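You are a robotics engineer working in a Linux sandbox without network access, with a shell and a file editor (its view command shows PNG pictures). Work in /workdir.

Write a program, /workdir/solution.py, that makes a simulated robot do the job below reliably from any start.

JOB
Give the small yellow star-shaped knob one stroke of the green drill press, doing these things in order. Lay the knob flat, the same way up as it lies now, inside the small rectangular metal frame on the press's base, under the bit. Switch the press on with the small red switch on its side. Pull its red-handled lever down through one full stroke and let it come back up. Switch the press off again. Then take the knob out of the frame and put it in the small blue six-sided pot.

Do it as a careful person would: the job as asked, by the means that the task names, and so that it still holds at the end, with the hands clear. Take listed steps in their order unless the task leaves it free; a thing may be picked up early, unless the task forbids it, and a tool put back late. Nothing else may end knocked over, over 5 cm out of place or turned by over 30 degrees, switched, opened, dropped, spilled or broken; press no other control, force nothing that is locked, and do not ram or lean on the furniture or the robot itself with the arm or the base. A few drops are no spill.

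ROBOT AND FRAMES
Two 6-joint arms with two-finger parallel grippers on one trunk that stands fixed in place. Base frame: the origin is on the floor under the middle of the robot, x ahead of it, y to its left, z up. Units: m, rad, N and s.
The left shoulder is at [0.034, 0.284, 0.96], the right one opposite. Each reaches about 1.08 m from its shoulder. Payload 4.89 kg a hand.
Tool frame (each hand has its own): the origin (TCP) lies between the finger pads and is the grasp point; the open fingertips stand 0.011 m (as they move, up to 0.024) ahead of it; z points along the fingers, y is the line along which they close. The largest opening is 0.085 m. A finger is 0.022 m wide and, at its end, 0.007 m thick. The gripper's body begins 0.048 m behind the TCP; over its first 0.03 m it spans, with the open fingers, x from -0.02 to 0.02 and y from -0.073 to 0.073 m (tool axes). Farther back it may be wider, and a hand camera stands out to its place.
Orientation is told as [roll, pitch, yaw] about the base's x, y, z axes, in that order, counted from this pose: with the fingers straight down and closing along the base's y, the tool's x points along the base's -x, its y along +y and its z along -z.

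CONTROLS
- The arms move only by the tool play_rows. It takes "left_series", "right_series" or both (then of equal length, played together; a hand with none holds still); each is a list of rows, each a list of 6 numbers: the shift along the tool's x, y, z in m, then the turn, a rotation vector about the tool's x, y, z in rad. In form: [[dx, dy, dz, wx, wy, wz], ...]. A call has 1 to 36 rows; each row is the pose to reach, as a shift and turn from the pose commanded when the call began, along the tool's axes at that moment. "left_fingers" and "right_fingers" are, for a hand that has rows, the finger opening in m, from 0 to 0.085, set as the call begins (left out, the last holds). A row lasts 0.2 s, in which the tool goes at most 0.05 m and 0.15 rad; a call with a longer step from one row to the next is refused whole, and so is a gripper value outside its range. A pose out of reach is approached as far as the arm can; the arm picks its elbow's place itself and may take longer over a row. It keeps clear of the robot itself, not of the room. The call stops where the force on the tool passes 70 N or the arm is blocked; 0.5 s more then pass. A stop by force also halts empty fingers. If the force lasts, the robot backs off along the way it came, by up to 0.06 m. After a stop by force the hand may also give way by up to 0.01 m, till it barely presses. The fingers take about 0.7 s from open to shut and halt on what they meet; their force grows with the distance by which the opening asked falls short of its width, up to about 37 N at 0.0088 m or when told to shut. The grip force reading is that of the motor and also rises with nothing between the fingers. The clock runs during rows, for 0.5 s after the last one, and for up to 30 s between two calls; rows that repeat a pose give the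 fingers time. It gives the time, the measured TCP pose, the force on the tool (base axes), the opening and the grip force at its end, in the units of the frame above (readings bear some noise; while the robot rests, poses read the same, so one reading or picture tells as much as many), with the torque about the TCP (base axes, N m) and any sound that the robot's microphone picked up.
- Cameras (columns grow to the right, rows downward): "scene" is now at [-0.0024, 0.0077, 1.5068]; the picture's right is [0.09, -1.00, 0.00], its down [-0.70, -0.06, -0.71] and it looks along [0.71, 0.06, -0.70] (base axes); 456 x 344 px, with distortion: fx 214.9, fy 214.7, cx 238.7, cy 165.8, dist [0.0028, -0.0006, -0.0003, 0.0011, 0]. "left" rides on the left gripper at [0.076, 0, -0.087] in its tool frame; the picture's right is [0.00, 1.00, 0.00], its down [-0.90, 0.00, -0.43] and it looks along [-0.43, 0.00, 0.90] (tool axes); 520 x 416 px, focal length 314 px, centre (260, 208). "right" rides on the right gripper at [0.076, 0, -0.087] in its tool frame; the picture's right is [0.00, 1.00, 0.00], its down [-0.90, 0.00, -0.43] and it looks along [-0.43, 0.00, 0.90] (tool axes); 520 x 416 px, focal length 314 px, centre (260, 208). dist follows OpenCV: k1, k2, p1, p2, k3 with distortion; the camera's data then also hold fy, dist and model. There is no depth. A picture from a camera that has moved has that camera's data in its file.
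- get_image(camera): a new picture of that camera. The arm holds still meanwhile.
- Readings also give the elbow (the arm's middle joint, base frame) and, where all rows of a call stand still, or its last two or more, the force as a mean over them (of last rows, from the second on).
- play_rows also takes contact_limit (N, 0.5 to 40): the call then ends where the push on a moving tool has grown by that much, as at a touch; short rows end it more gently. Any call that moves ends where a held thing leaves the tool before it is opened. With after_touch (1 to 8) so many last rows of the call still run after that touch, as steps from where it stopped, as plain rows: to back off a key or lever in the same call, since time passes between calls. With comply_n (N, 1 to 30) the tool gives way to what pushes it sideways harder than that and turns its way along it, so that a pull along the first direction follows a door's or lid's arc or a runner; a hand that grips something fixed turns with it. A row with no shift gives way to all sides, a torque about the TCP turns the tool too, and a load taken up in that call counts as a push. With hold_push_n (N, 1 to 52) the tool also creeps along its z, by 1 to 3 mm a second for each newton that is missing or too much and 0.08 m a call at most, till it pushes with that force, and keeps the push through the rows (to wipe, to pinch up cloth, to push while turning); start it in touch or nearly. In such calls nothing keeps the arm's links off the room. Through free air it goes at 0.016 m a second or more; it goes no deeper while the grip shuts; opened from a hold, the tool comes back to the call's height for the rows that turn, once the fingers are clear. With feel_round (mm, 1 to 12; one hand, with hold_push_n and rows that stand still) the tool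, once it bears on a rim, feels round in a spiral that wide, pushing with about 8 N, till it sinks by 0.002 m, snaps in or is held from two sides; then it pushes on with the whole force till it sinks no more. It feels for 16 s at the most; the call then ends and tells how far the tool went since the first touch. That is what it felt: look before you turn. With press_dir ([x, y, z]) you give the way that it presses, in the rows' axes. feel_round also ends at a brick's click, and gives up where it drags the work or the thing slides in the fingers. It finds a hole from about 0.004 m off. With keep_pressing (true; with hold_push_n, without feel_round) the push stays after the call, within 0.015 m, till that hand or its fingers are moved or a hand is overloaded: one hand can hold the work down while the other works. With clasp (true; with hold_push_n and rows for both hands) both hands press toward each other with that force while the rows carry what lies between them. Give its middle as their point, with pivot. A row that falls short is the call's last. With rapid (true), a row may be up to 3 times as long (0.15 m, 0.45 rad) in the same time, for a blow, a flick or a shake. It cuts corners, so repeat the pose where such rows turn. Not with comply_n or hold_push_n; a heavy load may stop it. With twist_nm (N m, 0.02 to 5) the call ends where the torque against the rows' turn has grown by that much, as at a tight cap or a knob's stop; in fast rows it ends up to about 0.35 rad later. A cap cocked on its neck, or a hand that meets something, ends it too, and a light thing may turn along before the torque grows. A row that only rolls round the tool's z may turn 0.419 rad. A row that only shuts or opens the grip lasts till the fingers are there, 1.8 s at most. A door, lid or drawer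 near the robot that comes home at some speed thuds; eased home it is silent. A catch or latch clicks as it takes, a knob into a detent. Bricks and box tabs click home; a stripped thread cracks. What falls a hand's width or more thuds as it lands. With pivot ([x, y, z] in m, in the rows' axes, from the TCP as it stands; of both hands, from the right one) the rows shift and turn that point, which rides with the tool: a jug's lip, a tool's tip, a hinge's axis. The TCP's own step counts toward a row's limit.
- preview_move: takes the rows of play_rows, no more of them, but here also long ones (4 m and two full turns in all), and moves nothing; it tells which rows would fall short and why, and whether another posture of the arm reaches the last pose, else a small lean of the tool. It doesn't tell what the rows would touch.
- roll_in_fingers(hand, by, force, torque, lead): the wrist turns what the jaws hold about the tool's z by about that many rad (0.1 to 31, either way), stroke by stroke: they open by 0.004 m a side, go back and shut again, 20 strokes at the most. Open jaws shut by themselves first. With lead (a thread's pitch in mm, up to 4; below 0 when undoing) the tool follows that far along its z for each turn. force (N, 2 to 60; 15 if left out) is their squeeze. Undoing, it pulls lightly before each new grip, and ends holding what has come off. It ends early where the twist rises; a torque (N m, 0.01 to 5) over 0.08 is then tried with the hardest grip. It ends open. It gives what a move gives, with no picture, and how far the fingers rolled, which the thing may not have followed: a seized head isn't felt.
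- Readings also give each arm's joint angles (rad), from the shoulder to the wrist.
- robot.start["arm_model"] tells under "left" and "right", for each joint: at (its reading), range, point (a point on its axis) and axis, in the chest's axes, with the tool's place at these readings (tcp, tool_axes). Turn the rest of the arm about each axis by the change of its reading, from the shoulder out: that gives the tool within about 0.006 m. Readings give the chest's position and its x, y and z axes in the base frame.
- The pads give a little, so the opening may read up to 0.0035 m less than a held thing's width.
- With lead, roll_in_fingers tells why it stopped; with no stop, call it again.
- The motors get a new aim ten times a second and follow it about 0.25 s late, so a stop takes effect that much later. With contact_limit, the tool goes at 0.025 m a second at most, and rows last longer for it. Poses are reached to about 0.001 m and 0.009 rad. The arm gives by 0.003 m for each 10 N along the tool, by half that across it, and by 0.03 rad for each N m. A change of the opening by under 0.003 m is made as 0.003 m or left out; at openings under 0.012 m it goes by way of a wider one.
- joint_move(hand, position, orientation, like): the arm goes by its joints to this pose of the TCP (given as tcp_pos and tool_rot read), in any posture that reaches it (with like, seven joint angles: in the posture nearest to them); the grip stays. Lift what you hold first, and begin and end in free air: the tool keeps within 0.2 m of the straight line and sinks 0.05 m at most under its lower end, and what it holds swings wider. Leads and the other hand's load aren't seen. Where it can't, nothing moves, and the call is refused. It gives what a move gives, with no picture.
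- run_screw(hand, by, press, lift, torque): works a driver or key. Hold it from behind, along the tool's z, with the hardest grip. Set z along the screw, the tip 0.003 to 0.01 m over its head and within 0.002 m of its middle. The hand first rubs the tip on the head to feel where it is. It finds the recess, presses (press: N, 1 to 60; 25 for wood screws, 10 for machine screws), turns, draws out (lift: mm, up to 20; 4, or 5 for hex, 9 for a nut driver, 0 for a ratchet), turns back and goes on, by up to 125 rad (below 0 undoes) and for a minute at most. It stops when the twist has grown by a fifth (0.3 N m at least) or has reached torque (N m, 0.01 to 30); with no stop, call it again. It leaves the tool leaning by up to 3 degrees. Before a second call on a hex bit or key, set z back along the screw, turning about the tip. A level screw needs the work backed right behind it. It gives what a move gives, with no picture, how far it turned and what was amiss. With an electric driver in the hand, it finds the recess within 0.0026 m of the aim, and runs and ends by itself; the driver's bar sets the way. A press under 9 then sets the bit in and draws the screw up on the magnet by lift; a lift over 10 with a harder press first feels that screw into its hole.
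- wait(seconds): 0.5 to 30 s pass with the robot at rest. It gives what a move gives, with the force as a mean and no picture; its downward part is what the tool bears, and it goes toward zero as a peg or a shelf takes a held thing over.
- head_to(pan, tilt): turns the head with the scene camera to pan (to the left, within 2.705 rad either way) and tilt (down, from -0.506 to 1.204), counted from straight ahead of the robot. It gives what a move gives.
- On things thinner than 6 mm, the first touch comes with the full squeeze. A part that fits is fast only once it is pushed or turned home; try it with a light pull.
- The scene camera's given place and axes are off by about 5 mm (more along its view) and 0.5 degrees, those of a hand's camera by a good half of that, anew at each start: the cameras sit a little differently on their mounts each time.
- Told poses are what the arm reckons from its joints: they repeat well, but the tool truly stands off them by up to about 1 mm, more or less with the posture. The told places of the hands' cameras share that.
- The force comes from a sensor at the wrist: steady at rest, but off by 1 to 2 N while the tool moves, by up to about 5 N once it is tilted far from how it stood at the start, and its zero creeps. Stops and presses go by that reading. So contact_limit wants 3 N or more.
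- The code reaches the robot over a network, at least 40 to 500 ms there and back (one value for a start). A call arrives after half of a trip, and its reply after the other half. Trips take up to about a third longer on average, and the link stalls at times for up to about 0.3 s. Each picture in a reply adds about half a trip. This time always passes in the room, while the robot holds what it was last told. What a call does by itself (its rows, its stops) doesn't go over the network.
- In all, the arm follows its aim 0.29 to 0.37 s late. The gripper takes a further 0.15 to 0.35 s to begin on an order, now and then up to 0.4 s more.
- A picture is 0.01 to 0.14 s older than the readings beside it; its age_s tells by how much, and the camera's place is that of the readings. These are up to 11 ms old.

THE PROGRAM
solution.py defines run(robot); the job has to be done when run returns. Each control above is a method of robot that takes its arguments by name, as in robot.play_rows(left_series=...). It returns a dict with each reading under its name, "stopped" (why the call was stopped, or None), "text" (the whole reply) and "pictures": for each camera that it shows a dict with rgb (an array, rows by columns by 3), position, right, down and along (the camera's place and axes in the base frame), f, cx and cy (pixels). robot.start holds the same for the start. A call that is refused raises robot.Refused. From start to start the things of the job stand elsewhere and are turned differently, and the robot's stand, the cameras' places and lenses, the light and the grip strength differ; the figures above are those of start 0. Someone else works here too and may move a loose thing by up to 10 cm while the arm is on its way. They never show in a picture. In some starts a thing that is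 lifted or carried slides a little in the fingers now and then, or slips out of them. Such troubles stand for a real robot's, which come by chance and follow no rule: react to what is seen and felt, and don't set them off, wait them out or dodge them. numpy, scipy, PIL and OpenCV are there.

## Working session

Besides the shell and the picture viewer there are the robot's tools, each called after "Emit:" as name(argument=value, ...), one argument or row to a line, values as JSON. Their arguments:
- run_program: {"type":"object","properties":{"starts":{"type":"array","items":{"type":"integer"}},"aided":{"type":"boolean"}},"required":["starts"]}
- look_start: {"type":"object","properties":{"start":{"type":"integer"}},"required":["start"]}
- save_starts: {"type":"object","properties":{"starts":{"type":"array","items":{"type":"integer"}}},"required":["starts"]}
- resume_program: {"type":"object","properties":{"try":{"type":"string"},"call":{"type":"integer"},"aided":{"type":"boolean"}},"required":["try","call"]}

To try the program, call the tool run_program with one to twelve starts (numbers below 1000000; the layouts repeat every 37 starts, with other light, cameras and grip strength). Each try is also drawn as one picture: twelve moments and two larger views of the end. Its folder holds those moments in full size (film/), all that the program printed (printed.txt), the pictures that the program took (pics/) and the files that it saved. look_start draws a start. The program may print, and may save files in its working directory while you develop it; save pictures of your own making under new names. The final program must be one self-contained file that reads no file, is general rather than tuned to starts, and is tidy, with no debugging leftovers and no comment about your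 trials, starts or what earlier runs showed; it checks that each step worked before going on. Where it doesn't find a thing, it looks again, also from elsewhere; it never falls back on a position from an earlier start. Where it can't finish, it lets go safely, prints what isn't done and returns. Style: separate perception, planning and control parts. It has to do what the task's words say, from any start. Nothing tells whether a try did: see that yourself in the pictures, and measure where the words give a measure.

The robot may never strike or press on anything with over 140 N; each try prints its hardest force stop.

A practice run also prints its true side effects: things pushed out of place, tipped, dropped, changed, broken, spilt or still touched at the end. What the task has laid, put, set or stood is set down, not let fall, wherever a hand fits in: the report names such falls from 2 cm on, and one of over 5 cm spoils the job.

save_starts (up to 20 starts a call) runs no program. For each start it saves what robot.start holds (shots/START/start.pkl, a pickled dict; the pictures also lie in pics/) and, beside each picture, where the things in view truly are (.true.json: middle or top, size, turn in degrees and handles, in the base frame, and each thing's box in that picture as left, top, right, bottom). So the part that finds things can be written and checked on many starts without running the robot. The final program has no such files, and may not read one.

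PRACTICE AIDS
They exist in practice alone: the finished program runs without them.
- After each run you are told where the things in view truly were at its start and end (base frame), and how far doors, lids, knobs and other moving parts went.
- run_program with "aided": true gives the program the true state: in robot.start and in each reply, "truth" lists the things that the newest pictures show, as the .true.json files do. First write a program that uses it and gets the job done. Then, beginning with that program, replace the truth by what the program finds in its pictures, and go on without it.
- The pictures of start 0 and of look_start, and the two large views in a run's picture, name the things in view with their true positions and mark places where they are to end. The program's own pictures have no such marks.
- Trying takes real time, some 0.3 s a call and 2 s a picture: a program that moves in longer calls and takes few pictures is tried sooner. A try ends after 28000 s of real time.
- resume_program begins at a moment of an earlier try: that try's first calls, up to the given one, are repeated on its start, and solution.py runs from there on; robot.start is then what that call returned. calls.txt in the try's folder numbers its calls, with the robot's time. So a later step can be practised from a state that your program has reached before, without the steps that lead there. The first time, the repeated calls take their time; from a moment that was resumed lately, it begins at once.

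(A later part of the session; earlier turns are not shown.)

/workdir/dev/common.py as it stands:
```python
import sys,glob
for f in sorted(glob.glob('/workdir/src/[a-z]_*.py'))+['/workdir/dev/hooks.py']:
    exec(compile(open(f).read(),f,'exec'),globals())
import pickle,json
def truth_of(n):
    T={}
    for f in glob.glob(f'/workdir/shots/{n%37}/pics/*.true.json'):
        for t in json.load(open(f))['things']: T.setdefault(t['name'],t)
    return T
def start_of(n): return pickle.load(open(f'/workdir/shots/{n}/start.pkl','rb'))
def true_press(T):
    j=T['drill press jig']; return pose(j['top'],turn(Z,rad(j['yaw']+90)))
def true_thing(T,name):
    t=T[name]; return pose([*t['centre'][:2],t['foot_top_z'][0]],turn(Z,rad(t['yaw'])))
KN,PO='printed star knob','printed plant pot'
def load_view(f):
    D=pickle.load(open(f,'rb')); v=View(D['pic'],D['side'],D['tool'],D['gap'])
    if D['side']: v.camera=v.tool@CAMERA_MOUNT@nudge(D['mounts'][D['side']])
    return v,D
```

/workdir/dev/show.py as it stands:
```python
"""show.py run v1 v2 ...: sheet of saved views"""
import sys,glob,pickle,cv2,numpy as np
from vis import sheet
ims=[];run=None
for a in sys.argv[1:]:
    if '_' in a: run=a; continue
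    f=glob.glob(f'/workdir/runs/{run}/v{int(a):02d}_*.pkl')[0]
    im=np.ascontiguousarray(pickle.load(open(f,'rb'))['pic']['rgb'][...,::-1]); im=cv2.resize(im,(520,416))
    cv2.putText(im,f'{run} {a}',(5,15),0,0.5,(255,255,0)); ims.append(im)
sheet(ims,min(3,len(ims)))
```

Emit:
run_program(
  starts=[4,6,8,16,17,18,19,21,27,28],
  aided=true,
)

```text
start 4: the program ran to its end; ended at 208 s after 87 calls; force stops 0; side effects: none; picture: runs/013_start4/film.png
truly, at the start (base frame, m): printed star knob middle [0.617, -0.258, 0.752], turned 32.0 degrees; drill press jig top [0.485, -0.08, 0.76], turned -90.0 degrees; drill press power switch middle [0.567, -0.041, 0.935], slid to 0.0 (shut 0.0, open 0.014); drill press lever middle [0.476, -0.129, 1.029], turned to -0.0 degrees (shut 0.0, open 78.0); printed plant pot middle [0.575, 0.033, 0.768], turned 126.0 degrees; drill press ram middle [0.487, -0.08, 0.943], slid to -0.0 (shut 0.0, open 0.055); disc sander disc middle [0.534, -0.48, 0.84], turned to 0.0 degrees (shut 0.0, open 360.0); drill press chuck middle [0.485, -0.08, 0.861], turned to 0.0 degrees (shut 0.0, open 360.0)
truly, at the end (base frame, m): printed star knob middle [0.575, 0.032, 0.756], turned -36.0 degrees; drill press jig top [0.485, -0.08, 0.76], turned -90.0 degrees; drill press lever middle [0.476, -0.129, 1.029], turned to -0.0 degrees (shut 0.0, open 78.0); printed plant pot middle [0.575, 0.033, 0.768], turned 126.0 degrees; failed print middle [0.37, -0.8, 0.75], turned -90.0 degrees
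truly, parts that move: drill press power switch slides from 0 (shut) to 14 (open) mm: 0 at the start, 0 to 14 on the way, -0 at the end; drill press lever turns from 0 (shut) to 78 (open) degrees: -0 at the start, -0 to 76.6 on the way, -0 at the end; drill press ram slides from 0 (shut) to 55 (open) mm: -0 at the start, -0 to 53.5 on the way, -0 at the end; disc sander disc turns from 0 (shut) to 360 (open) degrees: 0 at the start, 0 to 0 on the way, 0 at the end; drill press chuck turns from 0 (shut) to 360 (open) degrees: 0 at the start, 0 to 145840 on the way, 145840 at the end; blue model car front wheels turns from 0 (shut) to 360 (open) degrees: -0 at the start, -0 to -0 on the way, -0 at the end
The job is done.

start 6: the program ran to its end; ended at 210 s after 83 calls; force stops 0; side effects: none; picture: runs/013_start6/film.png
truly, at the start (base frame, m): printed star knob middle [0.811, -0.265, 0.752], turned -149.0 degrees; drill press jig top [0.718, 0.039, 0.76], turned -45.0 degrees; drill press power switch middle [0.748, 0.124, 0.935], slid to 0.0 (shut 0.0, open 0.014); drill press lever middle [0.746, -0.002, 1.029], turned to -0.0 degrees (shut 0.0, open 78.0); printed plant pot middle [0.653, -0.071, 0.768], turned 102.0 degrees; drill press ram middle [0.719, 0.04, 0.943], slid to -0.0 (shut 0.0, open 0.055)
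truly, at the end (base frame, m): printed star knob middle [0.653, -0.073, 0.756], turned -176.0 degrees; drill press jig top [0.718, 0.039, 0.76], turned -45.0 degrees; drill press power switch middle [0.748, 0.124, 0.935], slid to 0.0 (shut 0.0, open 0.014); drill press lever middle [0.746, -0.002, 1.029], turned to -0.0 degrees (shut 0.0, open 78.0); printed plant pot middle [0.653, -0.073, 0.768], turned 101.0 degrees; model car middle [0.424, 0.806, 0.928], turned 105.0 degrees
truly, parts that move: drill press power switch slides from 0 (shut) to 14 (open) mm: 0 at the start, 0 to 14 on the way, 0 at the end; drill press lever turns from 0 (shut) to 78 (open) degrees: -0 at the start, -0 to 76.6 on the way, -0 at the end; drill press ram slides from 0 (shut) to 55 (open) mm: -0 at the start, -0 to 53.5 on the way, -0 at the end; red model car front wheels turns from 0 (shut) to 360 (open) degrees: -0 at the start, -0 to -0 on the way, -0 at the end; drill press chuck turns from 0 (shut) to 360 (open) degrees: 0 at the start, 0 to 146024 on the way, 146024 at the end; disc sander disc turns from 0 (shut) to 360 (open) degrees: 0 at the start, 0 to 0 on the way, 0 at the end; disc sander power switch slides from 0 (shut) to 14 (open) mm: 0 at the start, 0 to 0 on the way, 0 at the end
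Setback: the right arm was held up on its way.
The job is done.

start 8: the program ran to its end; ended at 232 s after 98 calls; force stops 0; side effects: none; picture: runs/013_start8/film.png
truly, at the start (base frame, m): printed star knob middle [0.59, -0.178, 0.752], turned 19.0 degrees; drill press jig top [0.535, -0.03, 0.76], turned -90.0 degrees; drill press power switch middle [0.617, 0.009, 0.935], slid to 0.0 (shut 0.0, open 0.014); drill press lever middle [0.526, -0.079, 1.029], turned to -0.0 degrees (shut 0.0, open 78.0); printed plant pot middle [0.429, -0.015, 0.768], turned 172.0 degrees; drill press ram middle [0.537, -0.03, 0.943], slid to -0.0 (shut 0.0, open 0.055); drill press chuck middle [0.535, -0.03, 0.861], turned to 0.0 degrees (shut 0.0, open 360.0)
truly, at the end (base frame, m): printed star knob middle [0.523, -0.03, 0.772], turned 20.0 degrees; drill press jig top [0.535, -0.03, 0.76], turned -90.0 degrees; drill press power switch middle [0.617, 0.009, 0.935], slid to -0.0 (shut 0.0, open 0.014); drill press lever middle [0.526, -0.079, 1.029], turned to -0.0 degrees (shut 0.0, open 78.0); printed plant pot middle [0.428, -0.014, 0.768], turned 173.0 degrees; failed print middle [0.42, -0.75, 0.75], turned -90.0 degrees
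truly, parts that move: drill press power switch slides from 0 (shut) to 14 (open) mm: 0 at the start, 0 to 14 on the way, -0 at the end; drill press lever turns from 0 (shut) to 78 (open) degrees: -0 at the start, -0 to 76.6 on the way, -0 at the end; drill press ram slides from 0 (shut) to 55 (open) mm: -0 at the start, -0 to 53.5 on the way, -0 at the end; drill press chuck turns from 0 (shut) to 360 (open) degrees: 0 at the start, 0 to 115173 on the way, 115173 at the end; disc sander disc turns from 0 (shut) to 360 (open) degrees: 0 at the start, 0 to 0 on the way, 0 at the end; plastic shredder flake drawer slides from 0 (shut) to 85 (open) mm: 0 at the start, 0 to 0 on the way, 0 at the end
Setback: the knob isn't where it was.
Setback: the knob isn't where it was.
Setback: the knob isn't where it was.
Setback: the knob isn't where it was.
Setback: the knob isn't where it was.
Setback: the knob isn't where it was.
Stopped, because it didn't work in several attempts. Not done: put the knob in the pot; move the hands clear.

start 16: the program ran to its end; ended at 95 s after 34 calls; force stops 0; side effects: none; picture: runs/013_start16/film.png
truly, at the start (base frame, m): printed star knob middle [0.527, -0.141, 0.752], turned 54.0 degrees; drill press jig top [0.385, 0.02, 0.76], turned -90.0 degrees; drill press power switch middle [0.467, 0.059, 0.935], slid to 0.0 (shut 0.0, open 0.014); drill press lever middle [0.376, -0.029, 1.029], turned to -0.0 degrees (shut 0.0, open 78.0); printed plant pot middle [0.338, 0.124, 0.768], turned -180.0 degrees; drill press ram middle [0.387, 0.02, 0.943], slid to -0.0 (shut 0.0, open 0.055); drill press chuck middle [0.385, 0.02, 0.861], turned to 0.0 degrees (shut 0.0, open 360.0); disc sander disc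 middle [0.434, -0.38, 0.84], turned to 0.0 degrees (shut 0.0, open 360.0)
truly, at the end (base frame, m): printed star knob middle [0.527, -0.141, 0.752], turned 54.0 degrees; drill press jig top [0.385, 0.02, 0.76], turned -90.0 degrees; drill press power switch middle [0.467, 0.059, 0.935], slid to 0.0 (shut 0.0, open 0.014); drill press lever middle [0.376, -0.029, 1.029], turned to -0.0 degrees (shut 0.0, open 78.0); printed plant pot middle [0.338, 0.124, 0.768], turned -180.0 degrees; failed print middle [0.27, -0.82, 0.75], turned -40.0 degrees; failed print middle [0.27, -0.76, 0.75], turned -65.0 degrees; failed print middle [0.27, -0.7, 0.75], turned -90.0 degrees; plastic shredder flake drawer middle [0.426, -0.8, 0.766], slid to 0.0 (shut 0.0, open 0.085)
truly, parts that move: drill press power switch slides from 0 (shut) to 14 (open) mm: 0 at the start, 0 to 0 on the way, 0 at the end; drill press lever turns from 0 (shut) to 78 (open) degrees: -0 at the start, -0 to -0 on the way, -0 at the end; drill press ram slides from 0 (shut) to 55 (open) mm: -0 at the start, -0 to -0 on the way, -0 at the end; drill press chuck turns from 0 (shut) to 360 (open) degrees: 0 at the start, 0 to 0 on the way, 0 at the end; disc sander disc turns from 0 (shut) to 360 (open) degrees: 0 at the start, 0 to 0 on the way, 0 at the end; plastic shredder crank turns from 0 (shut) to 360 (open) degrees: 0 at the start, 0 to 0 on the way, 0 at the end; plastic shredder flake drawer slides from 0 (shut) to 85 (open) mm: 0 at the start, 0 to 0 on the way, 0 at the end
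Setback: the knob isn't where it was.
Setback: the knob isn't where it was.
Setback: the knob isn't where it was.
Setback: the knob isn't where it was.
Setback: the knob isn't where it was.
Setback: the knob isn't where it was.
Stopped, because it didn't work in several attempts. Not done: lay the knob in the frame; switch the press on; pull the lever; switch the press off; put the knob in the pot; move the hands clear.

start 17: the program ran to its end; ended at 208 s after 85 calls; force stops 0; side effects: none; picture: runs/013_start17/film.png
truly, at the start (base frame, m): printed star knob middle [0.822, -0.194, 0.752], turned -60.0 degrees; drill press jig top [0.685, -0.08, 0.76], turned -90.0 degrees; drill press lever middle [0.676, -0.129, 1.029], turned to -0.0 degrees (shut 0.0, open 78.0); printed plant pot middle [0.629, 0.096, 0.768], turned -132.0 degrees; drill press ram middle [0.687, -0.08, 0.943], slid to -0.0 (shut 0.0, open 0.055)
truly, at the end (base frame, m): printed star knob middle [0.628, 0.097, 0.756], turned -63.0 degrees; drill press jig top [0.685, -0.08, 0.76], turned -90.0 degrees; drill press power switch middle [0.767, -0.041, 0.935], slid to -0.0 (shut 0.0, open 0.014); drill press lever middle [0.676, -0.129, 1.029], turned to -0.0 degrees (shut 0.0, open 78.0); printed plant pot middle [0.629, 0.096, 0.768], turned -131.0 degrees
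truly, parts that move: drill press lever turns from 0 (shut) to 78 (open) degrees: -0 at the start, -0 to 76.4 on the way, -0 at the end; drill press ram slides from 0 (shut) to 55 (open) mm: -0 at the start, -0 to 53.4 on the way, -0 at the end; drill press chuck turns from 0 (shut) to 360 (open) degrees: 0 at the start, 0 to 144439 on the way, 144439 at the end; disc sander disc turns from 0 (shut) to 360 (open) degrees: 0 at the start, 0 to 0 on the way, 0 at the end; drill press power switch slides from 0 (shut) to 14 (open) mm: 0 at the start, 0 to 14 on the way, -0 at the end
The job is done.

start 18: the program ran to its end; ended at 211 s after 90 calls; force stops 0; side effects: none; picture: runs/013_start18/film.png
truly, at the start (base frame, m): printed star knob middle [0.894, -0.087, 0.752], turned 118.0 degrees; drill press jig top [0.785, 0.02, 0.76], turned -90.0 degrees; drill press power switch middle [0.867, 0.059, 0.935], slid to 0.0 (shut 0.0, open 0.014); drill press lever middle [0.776, -0.029, 1.029], turned to -0.0 degrees (shut 0.0, open 78.0); printed plant pot middle [0.856, 0.136, 0.768], turned 13.0 degrees
truly, at the end (base frame, m): printed star knob middle [0.857, 0.137, 0.756], turned 84.0 degrees; drill press jig top [0.785, 0.02, 0.76], turned -90.0 degrees; drill press lever middle [0.776, -0.029, 1.029], turned to -0.0 degrees (shut 0.0, open 78.0); printed plant pot middle [0.857, 0.137, 0.768], turned 14.0 degrees
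truly, parts that move: drill press power switch slides from 0 (shut) to 14 (open) mm: 0 at the start, 0 to 14 on the way, -0 at the end; drill press lever turns from 0 (shut) to 78 (open) degrees: -0 at the start, -0 to 76.6 on the way, -0 at the end; drill press ram slides from 0 (shut) to 55 (open) mm: -0 at the start, -0 to 53.4 on the way, -0 at the end; drill press chuck turns from 0 (shut) to 360 (open) degrees: 0 at the start, 0 to 143955 on the way, 143955 at the end; disc sander disc turns from 0 (shut) to 360 (open) degrees: 0 at the start, 0 to 0 on the way, 0 at the end
The job is done.

start 19: the program ran to its end; ended at 246 s after 87 calls; force stops 0; side effects: none; picture: runs/013_start19/film.png
truly, at the start (base frame, m): printed star knob middle [0.931, -0.071, 0.752], turned -54.0 degrees; drill press jig top [0.718, 0.109, 0.76], turned -45.0 degrees; drill press power switch middle [0.748, 0.195, 0.935], slid to 0.0 (shut 0.0, open 0.014); drill press lever middle [0.746, 0.069, 1.029], turned to -0.0 degrees (shut 0.0, open 78.0); printed plant pot middle [0.639, 0.019, 0.768], turned -155.0 degrees
truly, at the end (base frame, m): printed star knob middle [0.639, 0.02, 0.756], turned -45.0 degrees; drill press jig top [0.718, 0.109, 0.76], turned -45.0 degrees; drill press power switch middle [0.748, 0.195, 0.935], slid to -0.0 (shut 0.0, open 0.014); drill press lever middle [0.746, 0.069, 1.029], turned to -0.0 degrees (shut 0.0, open 78.0); printed plant pot middle [0.639, 0.019, 0.768], turned -155.0 degrees; camera lens middle [0.269, 1.032, 0.98], turned 45.0 degrees; filament spool middle [0.317, 0.997, 0.71], turned -39.0 degrees; filament spool middle [0.187, 1.127, 0.71], turned 86.0 degrees; filament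 spool middle [0.386, 0.928, 0.71], turned -83.0 degrees
truly, parts that move: drill press power switch slides from 0 (shut) to 14 (open) mm: 0 at the start, 0 to 14 on the way, -0 at the end; drill press lever turns from 0 (shut) to 78 (open) degrees: -0 at the start, -0 to 76.6 on the way, -0 at the end; red model car rear wheels turns from 0 (shut) to 360 (open) degrees: -0 at the start, -0 to -0 on the way, -0 at the end; red model car front wheels turns from 0 (shut) to 360 (open) degrees: -0 at the start, -0 to -0 on the way, -0 at the end; drill press ram slides from 0 (shut) to 55 (open) mm: -0 at the start, -0 to 53.4 on the way, -0 at the end; drill press chuck turns from 0 (shut) to 360 (open) degrees: 0 at the start, 0 to 156296 on the way, 156296 at the end; disc sander disc turns from 0 (shut) to 360 (open) degrees: 0 at the start, 0 to 0 on the way, 0 at the end
Setback: the right arm was held up on its way.
The job is done.

start 21: the program ran to its end; ended at 243 s after 99 calls; force stops 0; side effects: none; picture: runs/013_start21/film.png
truly, at the start (base frame, m): printed star knob middle [0.921, -0.198, 0.752], turned 58.0 degrees; drill press jig top [0.785, 0.02, 0.76], turned -90.0 degrees; drill press power switch middle [0.867, 0.059, 0.935], slid to 0.0 (shut 0.0, open 0.014); drill press lever middle [0.776, -0.029, 1.029], turned to -0.0 degrees (shut 0.0, open 78.0); printed plant pot middle [0.765, 0.208, 0.768], turned 124.0 degrees
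truly, at the end (base frame, m): printed star knob middle [0.764, 0.208, 0.756], turned 65.0 degrees; drill press jig top [0.785, 0.02, 0.76], turned -90.0 degrees; drill press power switch middle [0.867, 0.059, 0.935], slid to -0.0 (shut 0.0, open 0.014); drill press lever middle [0.776, -0.029, 1.029], turned to -0.0 degrees (shut 0.0, open 78.0); printed plant pot middle [0.765, 0.208, 0.768], turned 124.0 degrees
truly, parts that move: drill press power switch slides from 0 (shut) to 14 (open) mm: 0 at the start, 0 to 14 on the way, -0 at the end; drill press lever turns from 0 (shut) to 78 (open) degrees: -0 at the start, -0 to 76.6 on the way, -0 at the end; drill press ram slides from 0 (shut) to 55 (open) mm: -0 at the start, -0 to 53.5 on the way, -0 at the end; drill press chuck turns from 0 (shut) to 360 (open) degrees: 0 at the start, 0 to 149660 on the way, 149660 at the end; disc sander disc turns from 0 (shut) to 360 (open) degrees: 0 at the start, 0 to 0 on the way, 0 at the end
The job is done.

start 27: the program ran to its end; ended at 200 s after 84 calls; force stops 0; side effects: none; picture: runs/013_start27/film.png
truly, at the start (base frame, m): printed star knob middle [0.662, -0.648, 0.752], turned 169.0 degrees; drill press jig top [0.535, -0.43, 0.76], turned -90.0 degrees; drill press power switch middle [0.617, -0.391, 0.935], slid to 0.0 (shut 0.0, open 0.014); drill press lever middle [0.526, -0.479, 1.029], turned to -0.0 degrees (shut 0.0, open 78.0); printed plant pot middle [0.399, -0.48, 0.768], turned 22.0 degrees; drill press ram middle [0.537, -0.43, 0.943], slid to -0.0 (shut 0.0, open 0.055)
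truly, at the end (base frame, m): printed star knob middle [0.399, -0.477, 0.756], turned -76.0 degrees; drill press jig top [0.535, -0.43, 0.76], turned -90.0 degrees; drill press power switch middle [0.617, -0.391, 0.935], slid to -0.0 (shut 0.0, open 0.014); drill press lever middle [0.526, -0.479, 1.029], turned to -0.0 degrees (shut 0.0, open 78.0); printed plant pot middle [0.399, -0.478, 0.768], turned 21.0 degrees
truly, parts that move: drill press power switch slides from 0 (shut) to 14 (open) mm: 0 at the start, 0 to 14 on the way, -0 at the end; drill press lever turns from 0 (shut) to 78 (open) degrees: -0 at the start, -0 to 76.6 on the way, -0 at the end; drill press ram slides from 0 (shut) to 55 (open) mm: -0 at the start, -0 to 53.5 on the way, -0 at the end; drill press chuck turns from 0 (shut) to 360 (open) degrees: 0 at the start, 0 to 139363 on the way, 139363 at the end; disc sander disc turns from 0 (shut) to 360 (open) degrees: 0 at the start, 0 to 0 on the way, 0 at the end
The job is done.

start 28: the program ran to its end; ended at 200 s after 82 calls; force stops 0; side effects: none; picture: runs/013_start28/film.png
truly, at the start (base frame, m): printed star knob middle [0.741, -0.038, 0.752], turned -159.0 degrees; drill press jig top [0.835, -0.13, 0.76], turned -90.0 degrees; drill press power switch middle [0.917, -0.091, 0.935], slid to 0.0 (shut 0.0, open 0.014); drill press lever middle [0.826, -0.179, 1.029], turned to -0.0 degrees (shut 0.0, open 78.0); printed plant pot middle [0.766, 0.069, 0.768], turned -101.0 degrees; drill press ram middle [0.837, -0.13, 0.943], slid to -0.0 (shut 0.0, open 0.055)
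truly, at the end (base frame, m): printed star knob middle [0.766, 0.068, 0.756], turned -142.0 degrees; drill press jig top [0.835, -0.13, 0.76], turned -90.0 degrees; drill press power switch middle [0.917, -0.091, 0.935], slid to -0.0 (shut 0.0, open 0.014); drill press lever middle [0.826, -0.179, 1.029], turned to -0.0 degrees (shut 0.0, open 78.0); printed plant pot middle [0.766, 0.069, 0.768], turned -101.0 degrees
truly, parts that move: drill press power switch slides from 0 (shut) to 14 (open) mm: 0 at the start, 0 to 14 on the way, -0 at the end; drill press lever turns from 0 (shut) to 78 (open) degrees: -0 at the start, -0 to 76.5 on the way, -0 at the end; drill press ram slides from 0 (shut) to 55 (open) mm: -0 at the start, -0 to 53.4 on the way, -0 at the end; drill press chuck turns from 0 (shut) to 360 (open) degrees: 0 at the start, 0 to 142634 on the way, 142634 at the end; disc sander disc turns from 0 (shut) to 360 (open) degrees: 0 at the start, 0 to 0 on the way, 0 at the end
Setback: the right arm was held up on its way.
The job is done.
```

```bash
cd /workdir && for n in 8 16; do echo == $n; grep -vE "switch|truth|survey" runs/013_start$n/log.txt | cut -c1-200 | tail -n +1 | head -32 | tail -22; done; for n in 6 19 28; do echo == $n; grep -B3 "held up" runs/013_start$n/log.txt | cut -c1-260; done; grep -c aim runs/013*/log.txt | tr '\n' ' '; grep -h "in pot" runs/013*/log.txt
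```

```text
== 8
[ 81.9 v10]    aim left [ 0.3 -2.2 -0.2  8.8  0.3  0.2]
[ 87.7 v11] STEP pull the lever
[ 94.3 v11]    aim left [ 0.8 -0.7 -0.1 -0.6 -3.1 -9.9]
[109.9 v12]    reply left stopped in row 32 (left hand): touch ['heard: thud, thud'] gap 0.0352
[109.9 v12] lever 78.0 [ 0.3 -1.7  8.9] 0.0352
[115.8 v13]    aim left [ 10.7  -2.2   2.6   7.4   7.  -69.3]
[117.8 v13]    aim left [ 10.6  -1.4   3.1   7.4   7.  -69.3]
[123.8 v14]    aim left [ -9.6  12.2 -11.4  63.   23.9 -24.9]
[131.8 v15]    aim left [-0.5  2.8  0.6 -7.6 -1.7  4.7]
[138.0 v15]    aim left [ 0.2 -1.7  1.1 -2.6 -3.7  4.7]
[138.0 v16] STEP put the knob in the pot
[143.9 v16]    aim left [-3.5 -1.3 -1.3  2.  -4.   3.4]
[152.7 v16]    aim right [ 1.4 -0.1 -1.3 -4.1 -0.2  2.1]
[154.0 v17] seen pot 0.98 [-106.    16.3  -19.9] 23.6 err [0.7 0.2 0.1] 0.5 tilt 0
[154.0 v17] warm 45 0 2.5998 14.0611
[158.7 v18] seen knob 0.83 [-11.4  -0.5   0.6] 17.8 err [ 0.2 -0.8  0.6] -2.2 tilt 0
[161.0 v19] seen knob 0.45 [-10.4  -0.7   1.1] 17.6 err [ 1.2 -1.   1.1] -2.5 tilt 0
PRINT Setback: the knob isn't where it was.
[165.8 v20] seen pot 0.98 [-106.4   16.4  -20.5] 23.6 err [ 0.2  0.2 -0.5] 0.5 tilt 0
[165.8 v20] warm 45 0 2.9124 14.8931
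[170.2 v21] seen knob 0.84 [-11.5  -0.8   0.6] 19.3 err [ 0.1 -1.1  0.6] -0.8 tilt 0
[172.6 v22] seen knob 0.43 [-9.8 -0.7  0.7] 23.2 err [ 1.9 -1.   0.7] 3.1 tilt 0
== 16
[ 33.2 v7] seen knob 0.38 [ 143.8 -159.2  -20.3] -16.5 err [ 0.6  0.2 -0.3] 1.3 tilt 0
PRINT Setback: the knob isn't where it was.
[ 38.4 v8] seen knob 0.91 [ 143.1 -160.   -19.8] -17.8 err [-0.1 -0.6  0.3] -0.0 tilt 0
[ 38.4 v8] pick right 4.4601 0.9579
[ 44.0 v9] seen knob 0.41 [ 143.4 -159.3  -20.4] -16.4 err [ 0.2  0.1 -0.4] 1.4 tilt 0
PRINT Setback: the knob isn't where it was.
[ 49.3 v10] seen knob 0.89 [ 143.1 -160.3  -19.8] -17.5 err [-0.  -0.9  0.2] 0.3 tilt 0
[ 49.3 v10] pick right 4.4026 0.9579
[ 54.8 v11] seen knob 0.40 [ 143.4 -159.2  -20.2] -17.2 err [ 0.2  0.2 -0.2] 0.6 tilt 0
PRINT Setback: the knob isn't where it was.
[ 60.1 v12] seen knob 0.92 [ 143.1 -160.1  -19.8] -17.5 err [-0.1 -0.7  0.3] 0.3 tilt 0
[ 60.1 v12] pick right 4.4349 0.9579
[ 65.7 v13] seen knob 0.39 [ 143.6 -159.4  -20.4] -16.0 err [ 0.4  0.  -0.4] 1.8 tilt 0
PRINT Setback: the knob isn't where it was.
[ 70.9 v14] seen knob 0.92 [ 143.1 -159.9  -19.8] -17.7 err [-0.  -0.5  0.2] 0.1 tilt 0
[ 70.9 v14] pick right 4.476 0.9579
[ 76.5 v15] seen knob 0.41 [ 144.  -158.9  -19.8] -16.0 err [0.9 0.5 0.2] 1.8 tilt 0
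PRINT Setback: the knob isn't where it was.
[ 81.8 v16] seen knob 0.91 [ 143.  -160.3  -19.5] -17.4 err [-0.2 -0.9  0.6] 0.4 tilt 0
[ 81.8 v16] pick right 4.3932 0.9579
[ 87.5 v17] seen knob 0.42 [ 143.6 -159.4  -19.9] -17.3 err [0.4 0.1 0.1] 0.5 tilt 0
PRINT Setback: the knob isn't where it was.
== 6
[125.7 v13]    aim right [  4.3  -8.8  -4.5 -27.6  -2.1 -25.4]
[125.7 v14] STEP switch the press off
[131.8 v14]    aim right [ -0.4  -1.6  37.7 -44.   -0.1   3.6]
PRINT Setback: the right arm was held up on its way.
== 19
[155.3 v13]    aim right [  4.2  -9.   -4.6 -32.6   0.7 -30.1]
[155.3 v14] STEP switch the press off
[162.2 v14]    aim right [  1.8  -1.4  42.2 -42.    2.    1.6]
PRINT Setback: the right arm was held up on its way.
== 28
[117.3 v13]    aim right [  4.    0.4   5.2  32.1   8.4 -34.3]
[117.3 v14] STEP switch the press off
[122.7 v14]    aim right [-36.8   0.4  -6.7   4.8 -12.1 -38.4]
PRINT Setback: the right arm was held up on its way.
runs/013_start16/log.txt:0 runs/013_start17/log.txt:9 runs/013_start18/log.txt:15 runs/013_start19/log.txt:8 runs/013_start21/log.txt:16 runs/013_start27/log.txt:9 runs/013_start28/log.txt:15 runs/013_start4/log.txt:11 runs/013_start6/log.txt:11 runs/013_start8/log.txt:12 [188.7 v21] in pot [ 0.0004  0.0004 -0.0003]
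[193.2 v24] in pot [-0.      0.001   0.0007]
[225.3 v20] in pot [ 0.0009 -0.0001  0.0006]
[219.3 v23] in pot [-0.0006 -0.0004 -0.0013]
[185.5 v21] in pot [-0.0001  0.0001 -0.0007]
[182.2 v20] in pot [ 0.0007 -0.0001 -0.0006]
[193.0 v24] in pot [0.0006 0.0001 0.0007]
[190.9 v20] in pot [ 0.0008 -0.0016 -0.0005]
```

```bash
cd /workdir/dev && python t_out.py Knob 013_start8/v19 013_start8/v18 013_start16/v07 013_start16/v06; cp m.png m1.png; python show.py 013_start8 19 013_start16 7 6; python -c "
import cv2,numpy as np
a=cv2.imread('m1.png');b=cv2.imread('m.png');cv2.imwrite('m.png',np.vstack([a,cv2.resize(b,(a.shape[1],int(b.shape[0]*a.shape[1]/b.shape[1])))]))"
```

```text
013_start8/v19 [np.float64(0.42)]
013_start8/v18 [np.float64(0.83)]
013_start16/v07 [np.float64(0.27)]
013_start16/v06 [np.float64(0.89)]
```

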